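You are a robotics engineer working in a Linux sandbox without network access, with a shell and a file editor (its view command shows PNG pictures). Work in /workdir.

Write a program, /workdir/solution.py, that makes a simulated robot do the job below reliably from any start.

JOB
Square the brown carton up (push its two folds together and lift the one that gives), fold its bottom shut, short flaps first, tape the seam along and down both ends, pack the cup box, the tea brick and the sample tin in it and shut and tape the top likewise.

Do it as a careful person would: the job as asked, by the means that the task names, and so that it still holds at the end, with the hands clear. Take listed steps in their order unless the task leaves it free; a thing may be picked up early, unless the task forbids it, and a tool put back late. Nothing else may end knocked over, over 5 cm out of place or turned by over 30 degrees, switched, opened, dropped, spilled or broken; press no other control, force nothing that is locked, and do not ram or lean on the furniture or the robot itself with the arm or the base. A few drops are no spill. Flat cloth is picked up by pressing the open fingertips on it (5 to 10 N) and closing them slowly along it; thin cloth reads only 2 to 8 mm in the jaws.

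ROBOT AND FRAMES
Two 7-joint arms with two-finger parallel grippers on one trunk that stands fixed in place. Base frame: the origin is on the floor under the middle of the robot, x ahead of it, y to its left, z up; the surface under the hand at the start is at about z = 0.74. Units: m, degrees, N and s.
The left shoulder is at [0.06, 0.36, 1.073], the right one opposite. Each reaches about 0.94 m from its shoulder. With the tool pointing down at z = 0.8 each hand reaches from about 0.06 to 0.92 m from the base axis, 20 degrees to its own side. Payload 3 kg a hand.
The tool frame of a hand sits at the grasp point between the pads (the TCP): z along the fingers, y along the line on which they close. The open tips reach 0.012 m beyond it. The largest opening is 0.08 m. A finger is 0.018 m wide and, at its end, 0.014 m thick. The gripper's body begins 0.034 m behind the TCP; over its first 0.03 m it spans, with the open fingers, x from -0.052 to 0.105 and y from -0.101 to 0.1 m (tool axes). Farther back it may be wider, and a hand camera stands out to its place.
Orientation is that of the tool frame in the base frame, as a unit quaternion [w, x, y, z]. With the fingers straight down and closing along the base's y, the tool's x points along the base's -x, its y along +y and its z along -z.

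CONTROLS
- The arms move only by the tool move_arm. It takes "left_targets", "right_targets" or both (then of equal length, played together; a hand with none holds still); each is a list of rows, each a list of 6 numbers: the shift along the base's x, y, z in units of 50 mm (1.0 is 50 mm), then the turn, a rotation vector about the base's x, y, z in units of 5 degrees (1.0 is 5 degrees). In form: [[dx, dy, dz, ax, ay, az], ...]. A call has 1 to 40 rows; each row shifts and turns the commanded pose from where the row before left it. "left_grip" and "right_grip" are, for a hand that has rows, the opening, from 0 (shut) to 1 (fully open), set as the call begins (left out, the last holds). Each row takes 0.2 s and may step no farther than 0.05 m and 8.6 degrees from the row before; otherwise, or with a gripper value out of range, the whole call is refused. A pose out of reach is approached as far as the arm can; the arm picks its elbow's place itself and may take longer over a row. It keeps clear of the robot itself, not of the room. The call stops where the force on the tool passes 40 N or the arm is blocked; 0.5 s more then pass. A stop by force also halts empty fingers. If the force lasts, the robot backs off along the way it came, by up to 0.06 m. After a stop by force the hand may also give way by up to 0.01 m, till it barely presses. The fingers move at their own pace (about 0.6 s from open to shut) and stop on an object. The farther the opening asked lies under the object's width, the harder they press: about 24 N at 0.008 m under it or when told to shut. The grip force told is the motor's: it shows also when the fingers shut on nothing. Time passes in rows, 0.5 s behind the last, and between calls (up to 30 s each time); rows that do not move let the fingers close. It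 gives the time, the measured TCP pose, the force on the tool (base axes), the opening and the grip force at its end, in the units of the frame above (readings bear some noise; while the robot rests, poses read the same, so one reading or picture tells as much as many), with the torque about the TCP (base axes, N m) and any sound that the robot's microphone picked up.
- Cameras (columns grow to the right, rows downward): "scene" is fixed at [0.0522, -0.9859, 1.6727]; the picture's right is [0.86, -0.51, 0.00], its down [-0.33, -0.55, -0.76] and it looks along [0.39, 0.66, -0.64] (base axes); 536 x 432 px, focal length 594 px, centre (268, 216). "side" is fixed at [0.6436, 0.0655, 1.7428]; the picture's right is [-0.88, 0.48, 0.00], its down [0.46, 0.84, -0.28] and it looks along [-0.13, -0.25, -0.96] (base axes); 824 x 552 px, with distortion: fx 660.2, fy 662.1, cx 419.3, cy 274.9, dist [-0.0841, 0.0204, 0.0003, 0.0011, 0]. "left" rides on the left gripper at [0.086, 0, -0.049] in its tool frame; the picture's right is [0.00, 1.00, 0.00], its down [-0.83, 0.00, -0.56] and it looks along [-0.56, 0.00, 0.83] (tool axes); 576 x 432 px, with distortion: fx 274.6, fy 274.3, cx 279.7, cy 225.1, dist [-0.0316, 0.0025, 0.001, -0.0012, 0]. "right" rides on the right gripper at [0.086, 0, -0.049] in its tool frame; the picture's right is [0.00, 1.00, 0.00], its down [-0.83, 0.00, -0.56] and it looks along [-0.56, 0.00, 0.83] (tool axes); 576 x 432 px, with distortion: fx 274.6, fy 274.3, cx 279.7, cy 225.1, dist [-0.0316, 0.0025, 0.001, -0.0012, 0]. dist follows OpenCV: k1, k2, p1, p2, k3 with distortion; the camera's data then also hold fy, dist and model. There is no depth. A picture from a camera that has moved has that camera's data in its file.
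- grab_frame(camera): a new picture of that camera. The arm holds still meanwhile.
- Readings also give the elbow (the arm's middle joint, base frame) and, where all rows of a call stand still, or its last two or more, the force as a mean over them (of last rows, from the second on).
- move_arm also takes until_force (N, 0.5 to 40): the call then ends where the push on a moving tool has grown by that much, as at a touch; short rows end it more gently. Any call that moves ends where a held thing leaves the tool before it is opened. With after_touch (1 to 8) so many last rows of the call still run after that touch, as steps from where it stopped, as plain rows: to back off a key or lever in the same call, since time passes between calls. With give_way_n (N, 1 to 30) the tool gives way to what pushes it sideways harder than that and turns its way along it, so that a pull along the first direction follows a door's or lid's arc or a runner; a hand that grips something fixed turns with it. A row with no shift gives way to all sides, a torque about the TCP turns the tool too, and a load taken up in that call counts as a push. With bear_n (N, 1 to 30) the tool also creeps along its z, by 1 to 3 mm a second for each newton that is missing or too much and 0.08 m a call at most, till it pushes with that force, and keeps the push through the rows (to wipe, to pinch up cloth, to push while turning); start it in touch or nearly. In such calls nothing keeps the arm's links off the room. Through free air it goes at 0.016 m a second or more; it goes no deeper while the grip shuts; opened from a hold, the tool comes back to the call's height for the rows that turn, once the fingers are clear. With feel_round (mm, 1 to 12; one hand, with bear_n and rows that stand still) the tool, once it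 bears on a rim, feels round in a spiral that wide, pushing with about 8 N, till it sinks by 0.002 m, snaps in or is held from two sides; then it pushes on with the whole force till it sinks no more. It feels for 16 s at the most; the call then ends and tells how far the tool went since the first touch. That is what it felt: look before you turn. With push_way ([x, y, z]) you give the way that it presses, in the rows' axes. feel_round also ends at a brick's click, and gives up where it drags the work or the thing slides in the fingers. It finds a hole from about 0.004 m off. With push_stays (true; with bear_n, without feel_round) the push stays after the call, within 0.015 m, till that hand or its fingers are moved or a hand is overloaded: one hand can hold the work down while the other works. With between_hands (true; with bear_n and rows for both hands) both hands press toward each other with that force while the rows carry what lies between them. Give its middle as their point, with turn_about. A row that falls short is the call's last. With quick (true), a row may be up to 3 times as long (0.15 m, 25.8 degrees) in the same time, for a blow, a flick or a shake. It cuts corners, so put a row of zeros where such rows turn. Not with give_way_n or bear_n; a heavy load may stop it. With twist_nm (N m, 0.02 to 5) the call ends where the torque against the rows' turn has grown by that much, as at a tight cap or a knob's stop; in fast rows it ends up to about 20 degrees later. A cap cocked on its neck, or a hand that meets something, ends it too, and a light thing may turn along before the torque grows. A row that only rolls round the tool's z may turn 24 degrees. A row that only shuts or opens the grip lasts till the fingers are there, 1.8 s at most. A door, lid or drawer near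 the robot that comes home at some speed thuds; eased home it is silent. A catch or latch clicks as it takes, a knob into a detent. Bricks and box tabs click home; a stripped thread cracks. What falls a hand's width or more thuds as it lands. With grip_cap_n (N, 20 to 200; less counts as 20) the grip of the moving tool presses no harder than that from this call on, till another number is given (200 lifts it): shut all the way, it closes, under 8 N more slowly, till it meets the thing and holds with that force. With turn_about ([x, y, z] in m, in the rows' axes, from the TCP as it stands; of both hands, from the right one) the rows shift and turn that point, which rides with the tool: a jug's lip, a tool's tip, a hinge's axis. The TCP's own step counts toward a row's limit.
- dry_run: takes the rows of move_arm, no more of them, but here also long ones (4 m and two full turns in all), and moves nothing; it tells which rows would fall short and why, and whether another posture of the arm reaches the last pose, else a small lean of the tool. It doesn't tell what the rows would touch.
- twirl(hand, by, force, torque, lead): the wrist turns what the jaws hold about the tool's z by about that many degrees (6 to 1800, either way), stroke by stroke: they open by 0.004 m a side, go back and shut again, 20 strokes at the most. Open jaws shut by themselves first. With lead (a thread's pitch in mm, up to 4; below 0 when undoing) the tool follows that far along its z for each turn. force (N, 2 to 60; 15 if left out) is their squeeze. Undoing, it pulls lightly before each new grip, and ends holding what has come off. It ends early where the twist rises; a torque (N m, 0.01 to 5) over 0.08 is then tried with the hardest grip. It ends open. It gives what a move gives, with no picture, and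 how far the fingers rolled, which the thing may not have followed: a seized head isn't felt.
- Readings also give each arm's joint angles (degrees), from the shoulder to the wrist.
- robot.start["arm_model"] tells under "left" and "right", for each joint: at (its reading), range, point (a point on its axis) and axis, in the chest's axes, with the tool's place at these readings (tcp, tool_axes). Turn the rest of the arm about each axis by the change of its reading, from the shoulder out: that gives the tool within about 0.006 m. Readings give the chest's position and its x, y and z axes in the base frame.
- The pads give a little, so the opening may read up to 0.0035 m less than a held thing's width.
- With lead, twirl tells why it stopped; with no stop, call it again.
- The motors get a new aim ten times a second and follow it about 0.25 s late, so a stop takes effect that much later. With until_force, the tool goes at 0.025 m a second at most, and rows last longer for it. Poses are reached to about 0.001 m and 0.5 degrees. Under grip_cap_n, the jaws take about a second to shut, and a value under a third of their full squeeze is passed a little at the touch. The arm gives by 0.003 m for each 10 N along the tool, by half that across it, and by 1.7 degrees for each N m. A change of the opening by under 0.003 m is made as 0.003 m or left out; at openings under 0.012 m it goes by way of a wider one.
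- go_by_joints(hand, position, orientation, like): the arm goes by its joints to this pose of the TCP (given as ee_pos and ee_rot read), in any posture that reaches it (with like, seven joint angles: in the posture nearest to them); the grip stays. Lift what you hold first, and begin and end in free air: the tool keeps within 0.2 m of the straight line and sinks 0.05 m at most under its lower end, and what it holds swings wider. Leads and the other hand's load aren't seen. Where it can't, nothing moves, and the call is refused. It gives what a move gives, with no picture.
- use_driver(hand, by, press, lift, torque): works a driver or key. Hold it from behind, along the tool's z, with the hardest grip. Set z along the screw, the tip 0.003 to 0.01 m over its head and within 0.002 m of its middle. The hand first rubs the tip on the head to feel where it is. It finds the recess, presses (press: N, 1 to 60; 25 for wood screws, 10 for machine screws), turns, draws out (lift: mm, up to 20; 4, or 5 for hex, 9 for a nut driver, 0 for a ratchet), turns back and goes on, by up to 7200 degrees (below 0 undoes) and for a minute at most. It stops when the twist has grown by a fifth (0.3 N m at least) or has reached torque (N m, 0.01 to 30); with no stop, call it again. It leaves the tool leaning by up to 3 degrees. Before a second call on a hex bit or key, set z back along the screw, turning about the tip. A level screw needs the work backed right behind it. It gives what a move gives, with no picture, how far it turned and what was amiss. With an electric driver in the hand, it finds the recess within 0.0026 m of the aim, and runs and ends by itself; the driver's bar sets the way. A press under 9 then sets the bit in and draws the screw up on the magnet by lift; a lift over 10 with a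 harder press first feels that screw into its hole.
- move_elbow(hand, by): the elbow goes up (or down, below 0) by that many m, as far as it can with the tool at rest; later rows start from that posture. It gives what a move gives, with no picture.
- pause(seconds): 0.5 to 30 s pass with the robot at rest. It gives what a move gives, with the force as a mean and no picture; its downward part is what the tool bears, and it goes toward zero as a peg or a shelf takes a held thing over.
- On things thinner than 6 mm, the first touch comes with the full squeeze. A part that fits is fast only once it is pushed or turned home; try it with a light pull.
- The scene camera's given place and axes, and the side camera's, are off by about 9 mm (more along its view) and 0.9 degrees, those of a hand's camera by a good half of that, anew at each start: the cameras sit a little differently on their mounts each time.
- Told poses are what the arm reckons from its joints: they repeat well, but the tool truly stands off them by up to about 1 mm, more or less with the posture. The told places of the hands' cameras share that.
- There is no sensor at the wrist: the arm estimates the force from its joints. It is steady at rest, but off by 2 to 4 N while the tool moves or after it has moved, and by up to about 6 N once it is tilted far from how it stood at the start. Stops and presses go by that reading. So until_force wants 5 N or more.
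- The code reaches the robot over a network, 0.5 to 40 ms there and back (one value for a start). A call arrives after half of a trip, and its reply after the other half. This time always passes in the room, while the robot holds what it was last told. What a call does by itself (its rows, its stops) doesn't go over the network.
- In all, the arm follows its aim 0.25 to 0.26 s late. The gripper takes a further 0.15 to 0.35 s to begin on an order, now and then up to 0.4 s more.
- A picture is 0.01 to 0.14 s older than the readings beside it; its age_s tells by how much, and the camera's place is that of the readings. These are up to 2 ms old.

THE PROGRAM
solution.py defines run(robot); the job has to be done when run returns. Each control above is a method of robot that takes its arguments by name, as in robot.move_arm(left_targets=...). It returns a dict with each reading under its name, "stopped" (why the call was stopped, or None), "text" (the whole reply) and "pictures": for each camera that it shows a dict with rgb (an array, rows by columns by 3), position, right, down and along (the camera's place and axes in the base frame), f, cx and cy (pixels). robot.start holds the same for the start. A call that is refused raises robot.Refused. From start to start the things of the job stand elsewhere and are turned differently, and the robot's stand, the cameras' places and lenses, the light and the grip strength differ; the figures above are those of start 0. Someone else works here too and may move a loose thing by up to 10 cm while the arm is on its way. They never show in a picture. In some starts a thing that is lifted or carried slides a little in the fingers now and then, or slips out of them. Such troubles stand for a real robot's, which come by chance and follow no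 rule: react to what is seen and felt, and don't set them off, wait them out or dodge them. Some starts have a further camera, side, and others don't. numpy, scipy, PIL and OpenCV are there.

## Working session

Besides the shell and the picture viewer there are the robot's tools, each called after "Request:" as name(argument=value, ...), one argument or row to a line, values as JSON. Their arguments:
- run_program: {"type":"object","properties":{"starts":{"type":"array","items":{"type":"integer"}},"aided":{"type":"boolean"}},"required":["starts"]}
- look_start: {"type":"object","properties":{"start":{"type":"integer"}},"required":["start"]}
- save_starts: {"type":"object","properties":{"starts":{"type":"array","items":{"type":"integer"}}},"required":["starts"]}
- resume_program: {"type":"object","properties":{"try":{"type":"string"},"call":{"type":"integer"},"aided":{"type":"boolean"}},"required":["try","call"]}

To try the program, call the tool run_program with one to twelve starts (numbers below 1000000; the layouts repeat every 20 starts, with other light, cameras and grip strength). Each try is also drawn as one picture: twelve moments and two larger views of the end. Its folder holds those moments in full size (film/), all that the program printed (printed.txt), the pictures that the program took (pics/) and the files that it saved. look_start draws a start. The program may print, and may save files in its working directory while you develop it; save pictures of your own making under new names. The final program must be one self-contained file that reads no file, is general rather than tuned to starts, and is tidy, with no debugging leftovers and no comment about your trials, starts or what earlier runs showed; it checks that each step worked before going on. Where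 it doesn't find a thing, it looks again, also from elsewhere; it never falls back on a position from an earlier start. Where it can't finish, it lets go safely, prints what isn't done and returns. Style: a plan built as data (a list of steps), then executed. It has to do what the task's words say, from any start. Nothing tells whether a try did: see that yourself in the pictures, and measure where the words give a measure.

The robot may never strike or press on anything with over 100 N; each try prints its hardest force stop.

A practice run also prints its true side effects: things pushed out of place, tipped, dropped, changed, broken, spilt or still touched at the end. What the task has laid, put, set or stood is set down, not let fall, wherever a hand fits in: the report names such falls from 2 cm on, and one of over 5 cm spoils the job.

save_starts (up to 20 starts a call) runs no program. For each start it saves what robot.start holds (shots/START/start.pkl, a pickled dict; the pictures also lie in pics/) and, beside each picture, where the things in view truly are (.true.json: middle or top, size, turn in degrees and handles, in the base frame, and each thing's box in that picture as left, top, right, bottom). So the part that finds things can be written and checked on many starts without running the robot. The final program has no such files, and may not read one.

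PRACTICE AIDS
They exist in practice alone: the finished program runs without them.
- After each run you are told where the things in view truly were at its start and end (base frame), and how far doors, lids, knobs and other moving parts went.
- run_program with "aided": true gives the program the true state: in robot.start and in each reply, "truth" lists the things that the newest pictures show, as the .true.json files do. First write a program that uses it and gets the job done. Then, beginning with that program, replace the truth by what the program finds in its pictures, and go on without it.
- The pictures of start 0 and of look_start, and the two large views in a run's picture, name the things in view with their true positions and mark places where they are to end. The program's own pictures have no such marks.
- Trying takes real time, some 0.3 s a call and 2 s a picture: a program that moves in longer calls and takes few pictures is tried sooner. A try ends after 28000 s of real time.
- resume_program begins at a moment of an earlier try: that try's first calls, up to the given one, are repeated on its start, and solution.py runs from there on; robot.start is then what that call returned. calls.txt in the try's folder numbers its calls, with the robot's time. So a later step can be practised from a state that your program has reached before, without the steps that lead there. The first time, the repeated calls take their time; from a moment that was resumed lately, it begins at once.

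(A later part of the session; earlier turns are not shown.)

View /workdir/tmp/t.png

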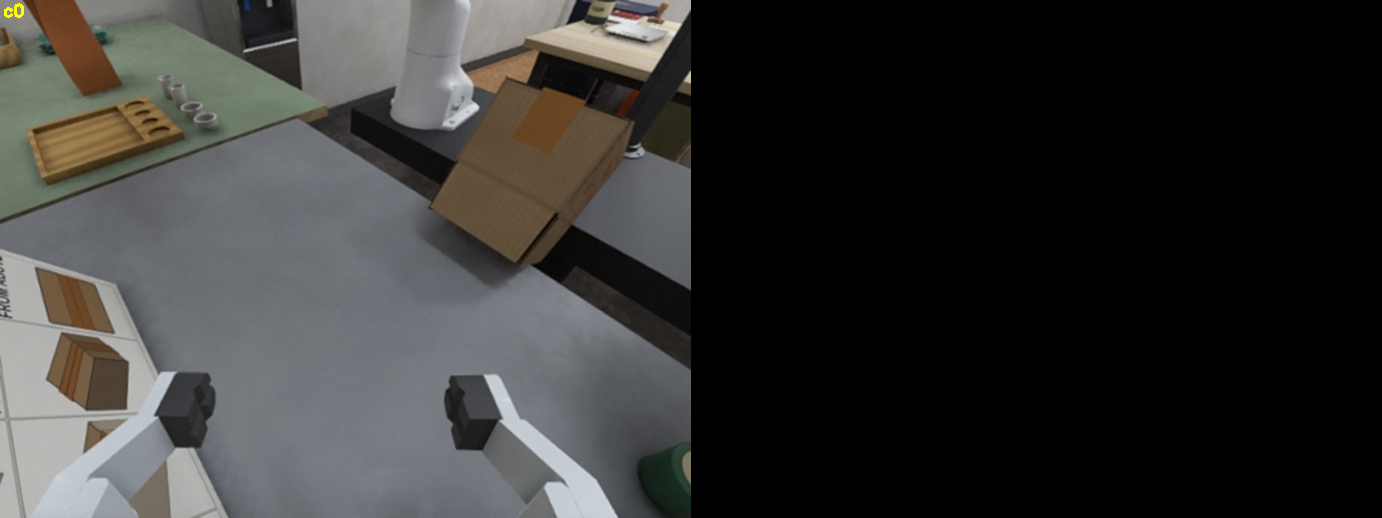

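```bash
cd /workdir; ls dev runs | head -100; cat runs/039*/printed.txt | head -80
```

```text
dev:
base.py
cam.py
col.py
e1.py
e10.py
e11.py
e12.py
e13.py
e14.py
e15.py
e16.py
e17.py
e18.py
e19.py
e2.py
e20.py
e21.py
e22.py
e23.py
e24.py
e3.py
e4.py
e5.py
e6.py
e7.py
e8.py
e9.py
kin.py
lay.py
prim.py

runs:
002_start0
003_start0
004_start15
005_start15
006_start15
007_start15
008_start15
009_start15
010_start15
011_start15
012_start15
013_start8
014_start8
015_start15
016_start15
017_start15
018_start15
019_start15
020_start15
021_start15
022_start15
023_start15
024_start15
025_start15
026_start15
027_start15
028_start15
029_start15
030_start15
031_start15
032_start15
033_start15
034_start15
035_start15
036_start15
037_start15
038_start15
039_start15
took {'name': 'red tape gun', 'centre': [0.573, -0.351, 1.068], 'size': [0.307, 0.125, 0.058], 'yaw': -4.0, 'tilt': 0, 'foot_top_z': [1.038, 1.098], 'handles': [[0.478, -0.362, 1.069]]} 0.0218
0.116 Fu -0.1 Fz -0.1 L [-0. -1. 13.] du -0.003 0.0218
0.113 Fu 2.2 Fz 0.2 L [-0. -1. 14.] du -0.003 0.0218
  heard rip
0.11 Fu 4.6 Fz 0.6 L [-1. -1. 13.] du -0.003 0.0218
  heard rip
(0.11, -0.025) Fu 2.6 Fz -0.3 L [-1. -1. 14.] du -0.003 0.0218
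  heard rip
(0.11, 0.0) Fu 3.0 Fz 0.8 L [-1. -1. 14.] du -0.003 0.0218
  heard rip
(0.108, 0.006) Fu 2.8 Fz 0.5 L [-1. -0. 14.] du -0.003 0.0218
(0.102, 0.008) Fu 7.5 Fz 3.7 L [-1. -1. 14.] du -0.003 0.0218
(0.08, 0.008) Fu 6.7 Fz 1.1 L [-1. -1. 14.] du -0.003 0.0242
(0.06, 0.008) Fu 7.0 Fz 2.9 L [-1. -1. 13.] du -0.003 0.0261
  heard snap
x Fu -0.2 Fz 0.9 L [-0. -0.  0.] du -0.166 0.0218
(-0.1, 0.008) Fu 0.0 Fz 0.9 L [ 0. -2.  1.] du -0.203 0.0218
(-0.106, 0.006) Fu -0.5 Fz 2.7 L [-0. -2.  1.] du -0.207 0.0218
(-0.109, 0) Fu -0.0 Fz 3.7 L [-0. -1.  1.] du -0.210 0.0218
(-0.109, -0.012) Fu 0.5 Fz 6.6 L [-0. -1.  0.] du -0.213 0.0218
  OFF right 0.008 1 [ 67. -26. -25. 174. 126.  61. -48.]
(-0.109, -0.024) Fu -4.1 Fz 23.5 L [-0. -1.  0.] du -0.215 0.023
  STOP stopped in row 3 (right hand): the force on the tool passed its limit at 44 N (the readings are from after the stop); the commanded pose is 
(-0.109, -0.036) Fu 1.3 Fz 7.1 L [1. 1. 1.] du -0.219 0.0238
  STOP stopped in row 5 (right hand): the force on the tool passed its limit at 44 N (the readings are from after the stop); the commanded pose is 
(-0.109, -0.048) Fu -0.5 Fz 8.5 L [-0. -0.  0.] du -0.225 0.0246
  STOP stopped in row 5 (right hand): the force on the tool passed its limit at 44 N (the readings are from after the stop); the commanded pose is 
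(-0.109, -0.06) Fu -2.0 Fz 10.9 L [0. 0. 1.] du -0.228 0.025
q l:[ 0.572 -0.002  0.93 ] F[0 0 1] q[  47   28  -15  100   15   63 -154] r:[ 0.239 -0.007  1.006] F[-1  2  9] q[ 68 -25 -23 173 130  59 -47] bbf=90.4 btf=1.4 fbf=90.3 lbf=90.5 rbf=90.7 rw=87.9 | c[0.275, -0.078, 0.865] y9.0 t91
  STOP stopped in row 4 (right hand): the force on the tool passed its limit at 44 N (the readings are from after the stop); the commanded pose is 
-0.116 Fu 2.0 Fz 5.8 L [1. 1. 1.] du -0.248 0.0234
  STOP stopped in row 5 (right hand): the force on the tool passed its limit at 48 N (the readings are from after the stop); the commanded pose is 
-0.125 Fu 2.0 Fz 6.9 L [1. 1. 0.] du -0.255 0.0234
  STOP stopped in row 6 (right hand): the force on the tool passed its limit at 43 N (the readings are from after the stop); the commanded pose is 
-0.14 Fu -1.6 Fz 13.0 L [ 0. -0. -0.] du -0.265 0.0238
Traceback (most recent call last):
  File "solution.py", line 318, in run
    b.jgo('left',*cam_pose(P(-0.2,0.15)+w*0.12,P(-0.1,-0.03),-Z)); b.snap('left','c1')
    ~~~~~^^^^^^^^^^^^^^^^^^^^^^^^^^^^^^^^^^^^^^^^^^^^^^^^^^^^^^^^
  File "solution.py", line 70, in jgo
    o=s.upd(s.r.go_by_joints(hand=h,position=list(map(float,p)),orientation=R2q(R),like=list(map(float,like))))
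            ~~~~~~~~~~~~~~~~^^^^^^^^^^^^^^^^^^^^^^^^^^^^^^^^^^^^^^^^^^^^^^^^^^^^^^^^^^^^^^^^^^^^^^^^^^^^^^^^^^
Refused: it found no way there; nothing moved
```

```bash
cd /workdir; cat dev/base.py; cat dev/prim.py; cat dev/e24.py
```

```text
import numpy as np, cv2, json, time, os
from scipy.spatial.transform import Rotation as Rot
np.set_printoptions(precision=4, suppress=True, linewidth=200)
A=lambda *a: np.array(a,float)
X,Y,Z=np.eye(3); T=0.74
sin=lambda d: np.sin(np.radians(d)); cos=lambda d: np.cos(np.radians(d))
def unit(v):
    v=np.asarray(v,float); return v/np.linalg.norm(v)
def q2R(q): return Rot.from_quat([q[1],q[2],q[3],q[0]]).as_matrix()
def R2q(R):
    q=Rot.from_matrix(R).as_quat(); return [float(q[3]),float(q[0]),float(q[1]),float(q[2])]
def rot(axis,deg): return Rot.from_rotvec(unit(axis)*np.radians(deg)).as_matrix()
def Rz(d): return rot([0,0,1],d)
DOWN=np.diag([-1.,1,-1])
HANDS=('left','right')
def frame(z,x=None,y=None):
    z=unit(z)
    if x is not None:
        x=unit(np.asarray(x,float)-z*np.dot(x,z)); y=np.cross(z,x)
    else:
        y=unit(np.asarray(y,float)-z*np.dot(y,z)); x=np.cross(y,z)
    return np.column_stack([x,y,z])
class Bot:
    def __init__(s,robot):
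        s.r=robot; s.last=robot.start; s.n=0; s.truth={}; s.upd(robot.start); s.cmd={}; s.sync()
    def sync(s,hands=HANDS):
        for h in hands: s.cmd[h]=(s.pos(h),s.R(h))
    def upd(s,o):
        s.last=o
        if o.get('heard'): print('  heard',o['heard'])
        for t in o.get('truth') or []:
            s.truth[t['name']]=t
        return o
    def pos(s,h): return np.array(s.last[h+'_ee_pos'],float)
    def R(s,h): return q2R(s.last[h+'_ee_rot'])
    def F(s,h): return np.array(s.last[h+'_wrist_force'],float)
    def q(s,h): return np.array(s.last[h+'_joint angles'],float)
    def move(s,left=None,right=None,lg=None,rg=None,step=0.04,ang=7.,**kw):
        ways={h:list(w) for h,w in (('left',left),('right',right)) if w is not None}
        rows={h:[] for h in ways}
        for k in range(max(len(w) for w in ways.values())):
            seg={}
            for h,w in ways.items():
                p,R=s.cmd[h]; p2,R2=w[min(k,len(w)-1)]
                p2=p if p2 is None else np.asarray(p2,float); R2=R if R2 is None else R2
                seg[h]=(p2-p,np.degrees(Rot.from_matrix(R2@R.T).as_rotvec())); s.cmd[h]=(p2,R2)
            n=max(1,int(np.ceil(max(max(np.linalg.norm(d)/step,np.linalg.norm(w)/ang) for d,w in seg.values())-1e-6)))
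            for h,(d,w) in seg.items(): rows[h]+=[list(map(float,np.r_[d/n/0.05,w/n/5]))]*n
        n=len(next(iter(rows.values())))
        for i in range(0,n,40):
            a={h+'_targets':v[i:i+40] for h,v in rows.items()}
            if lg is not None: a['left_grip']=lg
            if rg is not None: a['right_grip']=rg
            o=s.upd(s.r.move_arm(**a,**kw))
            if o['stopped']:
                if 'as was asked' not in o['stopped']: print('  STOP',o['stopped'][:140])
                s.sync(ways); break
        if 'bear_n' in kw or 'give_way_n' in kw: s.sync(ways)
        for h in ways:
            e=np.linalg.norm(s.pos(h)-s.cmd[h][0]); a=np.degrees(Rot.from_matrix(s.R(h)@s.cmd[h][1].T).magnitude())
            if e>0.008 or a>4:
                print('  OFF',h,'%.3f %.0f'%(e,a),np.round(s.q(h)))
                if np.linalg.norm(s.F(h))<12: s.sync([h])
        return o
    def go(s,h,p=None,R=None,g=None,**kw):
        return s.move(**{h:[(p,R)],h[0]+'g':g},**kw)
    def by(s,h,d,**kw): return s.go(h,s.cmd[h][0]+d,**kw)
    def jgo(s,h,p,R,like=None):
        if like is None: like=posture(s,h,p,R)
        o=s.upd(s.r.go_by_joints(hand=h,position=list(map(float,p)),orientation=R2q(R),like=list(map(float,like))))
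        s.sync([h])
        if np.abs(s.q(h)-like).max()>10: print('  like',np.round(like),'got',np.round(s.q(h)))
        return o
    def wait(s,t): return s.upd(s.r.pause(seconds=t))
    def snap(s,cam,name=None):
        o=s.r.grab_frame(camera=cam)
        for t in o.get('truth') or []: s.truth[t['name']]=t
        pic=o['pictures'][cam]
        if name: cv2.imwrite(name+'.png',pic['rgb'][:,:,::-1])
        return pic
    def show(s,tag='',hands=HANDS,q=False):
        print(f"{tag}",*[f"{h[0]}:{np.round(s.pos(h),3)} F{np.round(s.F(h)).astype(int)}"+(f" q{np.round(s.q(h)).astype(int)}" if q else '') for h in hands],ang(s))
CAMP=A(0.086,0,-0.049); CAMR=np.column_stack([A(0,1,0),A(-0.826,0,-0.5636),A(-0.5636,0,0.826)])
def cam_pose(c,target,down_hint):
    """tool pose that puts the hand camera at c looking at target"""
    al=unit(np.asarray(target)-c); dn=unit(np.asarray(down_hint,float)-al*np.dot(down_hint,al)); rt=np.cross(dn,al)
    R=np.column_stack([rt,dn,al])@CAMR.T
    R=Rot.from_matrix(R).as_matrix()
    return c-R@CAMP,R
def ang(b,o=None,gun=False):
    T={t['name']:t for t in (o or b.last).get('truth') or []}
    s=' '.join(''.join(w[0] for w in k.split()[2:])+'=%g'%t['now'] for k,t in sorted(T.items()) if 'now' in t and 'carton' in k and (abs(t['now'])>0.9) and 'back wall' not in k and 'left wall' not in k)
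    c=T.get('brown carton')
    if c: s+=f" | c{c['centre']} y{c['yaw']} t{c['tilt']}"
    for k,t in T.items():
        if 'tape' in k and 'gun' not in k: s+=' | '+str({a:v for a,v in t.items() if a not in('box',)})
        if 'gun' in k and gun: s+=f" | g{t['centre']} y{t['yaw']} t{t['tilt']}"
    return s
def boxpose(b):
    g=lambda n:A(*b.truth['brown carton'+n]['centre'])
    b.snap('side'); b.snap('scene')
    if 'brown carton left wall' not in b.truth or 'brown carton right wall' not in b.truth:
        t=b.truth['brown carton inside']; return A(*t['top'])-A(0.003,0,0),A(cos(t['yaw']),sin(t['yaw']),0)
    c=(g(' left wall')+g(' right wall'))/2; u=g(' right wall')-g(' left wall'); u[2]=0
    return c,unit(u)

class Arm:
    def __init__(s,m,chest):
        s.at=np.radians(m['at']); s.lim=np.radians(m['range']); s.pt=np.array(m['point'])+chest
        s.ax=np.array(m['axis']); s.ax/=np.linalg.norm(s.ax,axis=1)[:,None]
        s.tcp=np.array(m['tcp'])+chest; s.R0=Rot.from_matrix(np.array(m['tool_axes']).T).as_matrix()
        s.K=[np.array([[0,-a[2],a[1]],[a[2],0,-a[0]],[-a[1],a[0],0]]) for a in s.ax]
    def fk(s,q):
        R=np.eye(3); t=np.zeros(3); P=np.zeros((7,3)); W=np.zeros((7,3))
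        for i in range(7):
            P[i]=R@s.pt[i]+t; W[i]=R@s.ax[i]; d=q[i]-s.at[i]; K=s.K[i]
            Ri=np.eye(3)+np.sin(d)*K+(1-np.cos(d))*K@K
            t=t+R@(s.pt[i]-Ri@s.pt[i]); R=R@Ri
        return R@s.tcp+t,R@s.R0,P,W
    def ik(s,p,R,q,it=60,centre=0.3):
        q=q.copy(); mid=s.lim.mean(1); half=(s.lim[:,1]-s.lim[:,0])/2
        for k in range(it):
            pp,RR,P,W=s.fk(q)
            e=np.r_[p-pp,0.3*Rot.from_matrix(R@RR.T).as_rotvec()]
            J=np.vstack([np.cross(W,pp-P).T,0.3*W.T])
            Ji=J.T@np.linalg.inv(J@J.T+1e-4*np.eye(6)); x=(q-mid)/half
            n=(np.eye(7)-Ji@J)@(-centre*x**3*0.3) if k<it-8 else 0
            dq=Ji@e+n; m=np.abs(dq).max()
            if m>0.3: dq*=0.3/m
            q=np.clip(q+dq,s.lim[:,0],s.lim[:,1])
            if m<1e-4: break
        return q,np.linalg.norm(e)
    def margin(s,q): return np.degrees(np.minimum(q-s.lim[:,0],s.lim[:,1]-q))
def posture(b,h,p,R):
    arm=Arm(b.r.start['arm_model'][h],A(0,0,1.073)) if 'arm_model' in b.r.start else Arm(MODEL[h],A(0,0,1.073))
    best=None; sg=1 if h=='right' else -1; az=np.degrees(np.arctan2(sg*p[1]+0.36,p[0]-0.06))
    for q7 in(-150,-45,60):
        q,e=arm.ik(p,R,np.radians([az,10,0,115,0,55,q7]),it=40)
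        sc=e*1000-min(arm.margin(q).min(),50)+0.1*abs(np.degrees(q[2]))+0.1*abs(np.degrees(q[4]))
        if best is None or sc<best[0]: best=(sc,q,e)
    return np.degrees(best[1])
MODEL={'left': {'at': [3.37, -14.92, 4.57, 145.79, 1.55, 49.09, 6.81], 'range': [[-164.0, 164.0], [-99.0, 99.0], [-164.0, 164.0], [6.0, 174.0], [-164.0, 164.0], [-33.0, 179.0], [-209.0, 119.0]], 'point': [[0.06, 0.36, 0.0], [0.06, 0.36, 0.0], [-0.0212, 0.3648, 0.3053], [0.0577, 0.3535, 0.3265], [0.3993, 0.3107, 0.1374], [0.3993, 0.3107, 0.1374], [0.4866, 0.3004, 0.0304]], 'axis': [[0.0, 0.0, -1.0], [0.0588, 0.9983, 0.0], [0.2571, -0.0151, -0.9663], [0.1355, 0.9906, 0.0205], [-0.7505, 0.0891, 0.6548], [0.118, 0.993, 0.0001], [0.0, -0.0001, 1.0]], 'slides': [False, False, False, False, False, False, False], 'tcp': [0.4866, 0.3004, -0.0696], 'tool_axes': [[-1.0, -0.0006, 0.0], [-0.0006, 1.0, 0.0001], [0.0, 0.0001, -1.0]]}, 'right': {'at': [35.15, -13.67, 5.98, 135.98, 1.68, 57.63, 40.05], 'range': [[-164.0, 164.0], [-99.0, 99.0], [-164.0, 164.0], [6.0, 174.0], [-164.0, 164.0], [-33.0, 179.0], [-209.0, 119.0]], 'point': [[0.06, -0.36, 0.0], [0.06, -0.36, 0.0], [-0.0011, -0.403, 0.307], [0.0592, -0.3501, 0.3264], [0.3396, -0.111, 0.1905], [0.3396, -0.111, 0.1905], [0.407, -0.0544, 0.0835]], 'axis': [[0.0, 0.0, 1.0], [-0.5757, 0.8177, 0.0], [-0.1932, -0.136, 0.9717], [-0.6554, 0.7549, -0.0246], [0.6464, 0.5437, -0.5353], [-0.6437, 0.7653, 0.0001], [0.0, 0.0001, -1.0]], 'slides': [False, False, False, False, False, False, False], 'tcp': [0.407, -0.0544, -0.0165], 'tool_axes': [[-1.0, -0.0003, 0.0], [-0.0003, 1.0, 0.0001], [0.0, 0.0001, -1.0]]}}
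def short_flaps(b,zp):
    c,u=boxpose(b); C=A(c[0],c[1],zp)
    if u[1]>0: u=-u
    def pose(sg,a,h,de):
        n=u*sg; R=frame(-(n*cos(de)+Z*sin(de)),x=n)
        return C+n*(0.102-a)+Z*h,R
    def both(*w,**kw): return b.move(left=[pose(-1,*k) for k in w],right=[pose(1,*k) for k in w],**kw)
    both((-0.04,0.13,35),lg=0.4,rg=0.4); both((-0.03,0.055,35))
    both((-0.01,0.055,35),(0.005,0.052,35),(0.018,0.042,35),(0.022,0.03,35),step=0.008); b.show('s1')
    both((0.02,0.018,40),step=0.008); b.show('s2')
    both((0.016,0.006,48),(0.009,-0.004,61),step=0.004); b.show('s3')
    b.wait(12); both((0.01,0.04,50)); b.show('s4'); both((-0.03,0.15,60))
def yaw(b,c2,deg):
    c,u=boxpose(b)
    if u[1]>0: u=-u
    w=np.cross(Z,u); R=frame(-Z,x=u); p=c-w*0.072; p[2]=0.975
    b.go('left',A(0.45,0.3,1.1),frame(-Z,x=Y))
    b.go('right',p+Z*0.08,R,g=0.4); b.go('right',p); b.go('right',g=0); b.wait(0.5)
    yaw=deg-np.degrees(np.arctan2(u[1],u[0])); c2=A(*c2,c[2])
    way=[(c+(c2-c)*t+Rz(yaw*t)@(p-c)+Z*0.002,Rz(yaw*t)@R) for t in np.linspace(0,1,13)]
    b.move(right=way)
    b.by('right',-Z*0.002); b.go('right',g=0.4); b.wait(0.5); b.by('right',Z*0.06); b.go('right',A(0.5,-0.2,1.1),frame(-Z,x=-Y))
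def long_flaps(b,zp):
    c,u=boxpose(b)
    if u[0]<0: u=-u
    w=np.cross(Z,u); C=A(c[0],c[1],zp)
    def pose(sg,a,h,de):
        n=w*sg; R=frame(-(n*cos(de)+Z*sin(de)),x=n)
        return C+n*(0.072-a)+Z*h,R
    def both(a,h,de,**kw): return b.move(left=[pose(1,a,h,de)],right=[pose(-1,a,h,de)],**kw)
    both(-0.05,0.12,45,lg=0.4,rg=0.4); both(-0.03,0.05,45); b.snap('side')
    for f in (12,20,30,45,60,75,85,90):
        r=0.045; off=0.017
        if both(r*sin(f)-off*cos(f),r*cos(f)+off*sin(f),45,step=0.008)['stopped']: break
        b.show('%d'%f)
    b.wait(10); b.snap('side','a0'); b.snap('scene','a1')
    both(0.02,0.07,45,step=0.01); b.show('off')
    b.move(left=[(A(0.47,0.22,1.1),DOWN)],right=[(A(0.47,-0.3,1.1),DOWN)]); b.snap('side','a2')
GRIP=A(-0.187,0.034,0)
def gun(o,psi,yaw=0):
    R=Rz(yaw)@rot(Y,psi)@rot(X,90)
    return o+R@GRIP,R@DOWN
def take_gun(b):
    b.go('right',A(0.45,-0.33,1.0),DOWN); b.snap('right'); b.snap('side')
    g=b.truth['red tape gun']; Rg=Rz(g['yaw']); O=A(*g['centre'])-Rg@A(-0.1415,0.0505,0)
    p=O+Rg@GRIP
    b.go('right',p+Z*0.1,Rg@DOWN,g=0.6); b.go('right',p)
    b.go('right',g=0.0,grip_cap_n=200); b.wait(1)
    b.go('right',p+Z*0.06,step=0.02); b.go('right',p+Z*0.3)
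def roll(b,c,w,half,H0,H1,con,s,lam=42,a0=12,dx=0):
    """quarter turn about w (points left); s=+1: top goes away from the robot"""
    f=np.cross(w,Z); a0=a0 if s>0 else a0-90
    d=Z*cos(a0)-f*sin(a0)
    def pose(sg,gap,a=0,lift=0,ah=None):
        n=w*sg; R=frame(-(n*sin(lam)+d*cos(lam)),x=n); Q=rot(w,s*a)
        C=A(c[0],c[1],T+H1*sin(a)+H0*cos(a)+lift)+f*dx*a/90
        return C+Q@(n*(half+0.014+gap)+f*con[0]+Z*con[1]),rot(w,s*(a if ah is None else ah))@R
    def both(*w_,**kw): return b.move(left=[pose(1,*k) for k in w_],right=[pose(-1,*k) for k in w_],**kw)
    for h,sg in(('left',1),('right',-1)): b.jgo(h,*pose(sg,0.07,0,0.17))
    b.show('up',q=True)
    both((0.03,0,0.05),(0.02,0),lg=0.5,rg=0.5); b.show('pre',q=True)
    both((-0.004,0),step=0.005); b.show('clamp')
    both(*[(-0.004,a,0.012) for a in range(0,91,6)]); b.show('rolled',q=True)
    both((-0.004,90,-0.001),step=0.004); b.show('down')
    both((0.02,90),step=0.01); both((0.04,90,0.14)); b.show('free')
def splay(b,c,w,zp):
    C=A(c[0],c[1],zp)
    def pose(sg,a,h,de=65):
        n=w*sg; return C+n*(0.072+a)+Z*h,frame(-(n*cos(de)+Z*sin(de)),x=n)
    def both(*k,**kw): return b.move(left=[pose(1,*j) for j in k],right=[pose(-1,*j) for j in k],**kw)
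    for h,sg in(('left',1),('right',-1)): b.jgo(h,*pose(sg,0.03,0.18))
    both((-0.026,0.11),lg=0.4,rg=0.4); both((-0.026,0.053),step=0.02); b.show('in')
    both((0.02,0.053),step=0.01); b.show('o1')
    both((0.04,0.042),(0.05,0.025),step=0.01); b.show('o2')
    both((0.05,0.008),step=0.01); b.show('o3'); b.wait(6)
    both((0.05,0.09),(0.08,0.18)); b.show('off')
def pick(b,name,turn,grip=0.005):
    t=b.truth[name]; c=A(*t['centre']); c[2]=t['foot_top_z'][1]+grip
    yw=(t['yaw']-turn+90)%180-90+turn if name!='sample tin' else turn
    R=Rz(yw)@DOWN
    b.jgo('left',c+Z*0.2,R); b.go('left',c+Z*0.03,g=1); b.go('left',c,step=0.015); b.go('left',g=0); b.wait(0.5)
    b.by('left',Z*0.03,step=0.01); b.by('left',Z*0.18); print(name,b.last['left_grip_width'],b.F('left'),tr(b,name))
    return b.last['left_grip_width']
def tr(b,name):
    t=b.truth[name]; return t['centre'],t['yaw'],t['tilt']
def top_short(b,c,u,zp):
    C=A(c[0],c[1],zp)
    def pose(sg,a,h,de):
        n=u*sg; R=frame(-(n*cos(de)+Z*sin(de)),x=n)
        return C+n*(0.102-a)+Z*h,R
    def both(*w,**kw): return b.move(left=[pose(1,*k) for k in w],right=[pose(-1,*k) for k in w],**kw)
    d=78
    b.jgo('left',*pose(1,-0.03,0.17,d)); b.jgo('right',*pose(-1,-0.03,0.17,d)); b.show('up',q=True)
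    both((-0.028,0.11,d),lg=0.4,rg=0.4); both((-0.028,0.056,d)); b.show('s0',q=True)
    both((0.0,0.056,d),(0.018,0.052,d),(0.03,0.038,d),step=0.008); b.show('s1')
    both((0.034,0.016,d),step=0.008); b.show('s2')
    both((0.03,0.0,d),step=0.006); b.show('s2')
    both((0.026,-0.011,d),step=0.004); b.show('s3',q=True); b.snap('scene','t0')
    both((0.024,-0.014,d),step=0.004); b.show('s3')
    b.wait(12); both((0.025,0.04,d)); b.show('s4'); both((-0.01,0.17,d))
def top_long(b,c,w,zp):
    C=A(c[0],c[1],zp)
    def pose(sg,a,h,de):
        n=w*sg; R=frame(-(n*cos(de)+Z*sin(de)),x=n)
        return C+n*(0.072-a)+Z*h,R
    def both(a,h,de,**kw): return b.move(left=[pose(1,a,h,de)],right=[pose(-1,a,h,de)],**kw)
    b.go('right',A(0.4,-0.25,1.1)); b.jgo('left',*pose(1,-0.12,0.2,30)); b.jgo('right',*pose(-1,-0.12,0.2,30))
    both(-0.1,0.1,25,lg=0.4,rg=0.4); both(-0.095,0.012,25); b.snap('side'); b.show('pre',q=True)
    for f,de in ((-60,25),(-45,25),(-30,28),(-15,35),(0,40),(15,45),(30,45),(45,45),(60,45),(75,45),(85,45),(90,45)):
        r=0.045-0.003*max(f,0)/90; off=0.017
        if both(r*sin(f)-off*cos(f),r*cos(f)+off*sin(f),de,step=0.008)['stopped']: break
        b.show('%d'%f)
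    b.wait(10)
    both(0.02,0.07,45,step=0.01); b.show('off'); both(-0.05,0.2,45)
def twist(b,c,yw0,c1,yw1,zc,lam=22):
    def pose(sg,gap,t=0,lift=0):
        yw=yw0+(yw1-yw0)*t; n=A(-sin(yw),cos(yw),0)*sg; C=A(*(c[:2]+(c1[:2]-c[:2])*t),zc+lift)
        return C+n*(0.0735+0.013+gap),frame(-(n*sin(lam)+Z*cos(lam)),x=n)
    def both(*w_,**kw): return b.move(left=[pose(1,*k) for k in w_],right=[pose(-1,*k) for k in w_],**kw)
    for h,sg in(('left',1),('right',-1)): b.jgo(h,*pose(sg,0.05,0,0.17))
    both((0.025,0,0.06),(0.02,0),lg=0.7,rg=0.7); both((-0.004,0),step=0.005); b.show('clamp')
    both(*[(-0.004,t,0.004) for t in np.linspace(0,1,8)],(-0.004,1,0)); b.show('turned',q=True)
    both((0.02,1),step=0.01); both((0.04,1,0.17)); b.show('free')
def tape(b,c,u,top):
    yw=np.degrees(np.arctan2(u[1],u[0])); w=np.cross(Z,u); P=lambda a,h: A(c[0],c[1],top)+u*a+Z*h
    b.jgo('left',P(-0.07,0.17),frame(-Z,x=-u)); b.go('left',P(-0.07,0.065),g=0.8); b.go('left',P(-0.07,0.045),step=0.01); b.go('left',P(-0.07,0.009),step=0.006,g=0.55); b.snap('side'); b.show('held')
    b.go('right',*gun(P(0.1,0.2)-w*0.2,40,yw)); b.show('g0',q=True)
    b.go('right',*gun(P(0.14,0.1),105,yw)); b.go('right',*gun(P(0.13,-0.05),105,yw)); b.show('g',q=True)
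    b.go('right',*gun(P(0.114,-0.05),105,yw),step=0.003); b.show('press'); b.snap('side','a0')
    for a,h,psi in ((0.112,-0.05,105),(0.112,0.0,105),(0.110,0.007,103),(0.102,0.010,100),(0.08,0.010,90),(0.06,0.010,90)):
        b.go('right',*gun(P(a,h),psi,yw),step=0.005); b.show('%.3f %.3f'%(a,h),hands=['right'])
    b.move(left=[(P(-0.07,0.08),None),(P(0,0.2)+w*0.18,frame(-Z,x=w))]); b.show('left gone')
    b.go('right',*gun(P(0.02,0.010),60,yw),step=0.005); b.go('right',*gun(P(-0.06,0.010),40,yw),step=0.005); b.show('x',q=True)
    b.move(left=[(P(0.09,0.15)+w*0.1,frame(-Z-u*0.2,x=u)),(P(0.07,0.05),None)]); b.go('left',P(0.07,0.010),step=0.01); b.show('held2',q=True)
    for a,h,psi in ((-0.10,0.010,22),(-0.107,0.008,22),(-0.112,0.001,22),(-0.112,-0.075,22)):
        o=b.go('right',*gun(P(a,h),psi,yw),step=0.005); b.show('%.3f %.3f'%(a,h),hands=['right'],q=True); print(o.get('heard'))
    b.snap('scene','a1')
    for psi in range(25,56,3):
        o=b.go('right',*gun(P(-0.112,-0.075),psi,yw),step=0.005,ang=3); print(psi,o.get('heard'),b.F('right'))
        if 'snap' in (o.get('heard') or ''): break
    o=b.go('right',*gun(P(-0.14,-0.075),psi,yw),step=0.01); print(o.get('heard'))
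    b.go('right',*gun(P(-0.14,0.05),psi,yw)); b.go('right',*gun(P(-0.05,0.15)-w*0.2,psi,yw)); b.go('left',P(0.07,0.17)); b.snap('side','a2'); b.snap('scene','a3'); b.show('done')
PS=120; FW=0.110; TP=0.008; NW=-0.109; PN=25; CUT=False
def run(robot):
    b=Bot(robot)
    for i in range(3):
        if b.last['right_grip_width']<0.015: take_gun(b); print('took',b.truth['red tape gun'],b.last['right_grip_width'])
    c,u=boxpose(b); top=0.924
    if u[0]<0: u=-u
    yw=np.degrees(np.arctan2(u[1],u[0])); w=np.cross(Z,u)
    P=lambda a,h: A(c[0],c[1],top)+u*a+Z*h
    def sh(t):
        F=b.F('right')-F0; cc=[A(*k['centre'])-c for k in b.last['truth'] if k['name']=='brown carton']
        print(t,'Fu %.1f Fz %.1f'%(F@u,F[2]),'L',b.F('left').round(),'du %.3f'%(cc[0]@u if cc else 9),b.last['right_grip_width'])
    b.jgo('left',P(-0.075,0.16),frame(-Z,x=-u)); b.go('left',P(-0.075,0.06),g=0.6); b.go('left',P(-0.075,0.006),step=0.01)
    b.go('right',*gun(P(0.14,0.08),60,yw))
    b.go('right',*gun(P(0.14,0.08),PS,yw)); b.go('right',*gun(P(0.13,-0.05),PS,yw)); b.go('right',*gun(P(0.122,-0.05),PS,yw)); b.snap('side'); F0=b.F('right')
    for a in (0.116,0.113,FW):
        b.go('right',*gun(P(a,-0.05),PS,yw),step=0.003); sh(a)
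    for a,h,psi in ((FW,-0.025,PS),(FW,0.0,PS),(0.108,0.006,110),(0.102,TP,100),(0.08,TP,90),(0.06,TP,90)):
        b.go('right',*gun(P(a,h),psi,yw),step=0.005); sh((a,h))
    b.move(left=[(P(-0.075,0.08),None),(P(0,0.2)+w*0.2,frame(-Z,x=w))])
    b.go('right',*gun(P(0.02,TP),60,yw),step=0.005); b.go('right',*gun(P(-0.06,TP),40,yw),step=0.005); sh('x')
    b.move(left=[(P(0.09,0.15)+w*0.1,frame(-Z-u*0.2,x=u)),(P(0.07,0.05),None)],lg=0.55); b.go('left',P(0.07,0.006),step=0.01); b.snap('side')
    for a,h in ((-0.1,TP),(-0.106,0.006),(NW,0),(NW,-0.012),(NW,-0.024),(NW,-0.036),(NW,-0.048),(NW,-0.06)):
        b.go('right',*gun(P(a,h),PN,yw),step=0.005); sh((a,h))
    b.show('q',q=True)
    if CUT:
        for psi in range(PN+5,61,5):
            o=b.go('right',*gun(P(NW,-0.06),psi,yw),step=0.005,ang=3); sh(psi)
            if 'snap' in (o.get('heard') or ''): break
    else: psi=PN
    for a in(-0.116,-0.125,-0.14): b.go('right',*gun(P(a,-0.06),psi,yw),step=0.005); sh(a)
    b.go('right',*gun(P(-0.13,0.03),psi+20,yw)); b.go('right',*gun(P(0.1,0.15)-w*0.3,psi+20,yw)); b.go('left',P(0.07,0.17),g=1)
    b.jgo('left',*cam_pose(P(0.2,0.15)+w*0.12,P(0.1,-0.03),-Z)); b.snap('left','c0')
    b.jgo('left',*cam_pose(P(-0.2,0.15)+w*0.12,P(-0.1,-0.03),-Z)); b.snap('left','c1')
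```

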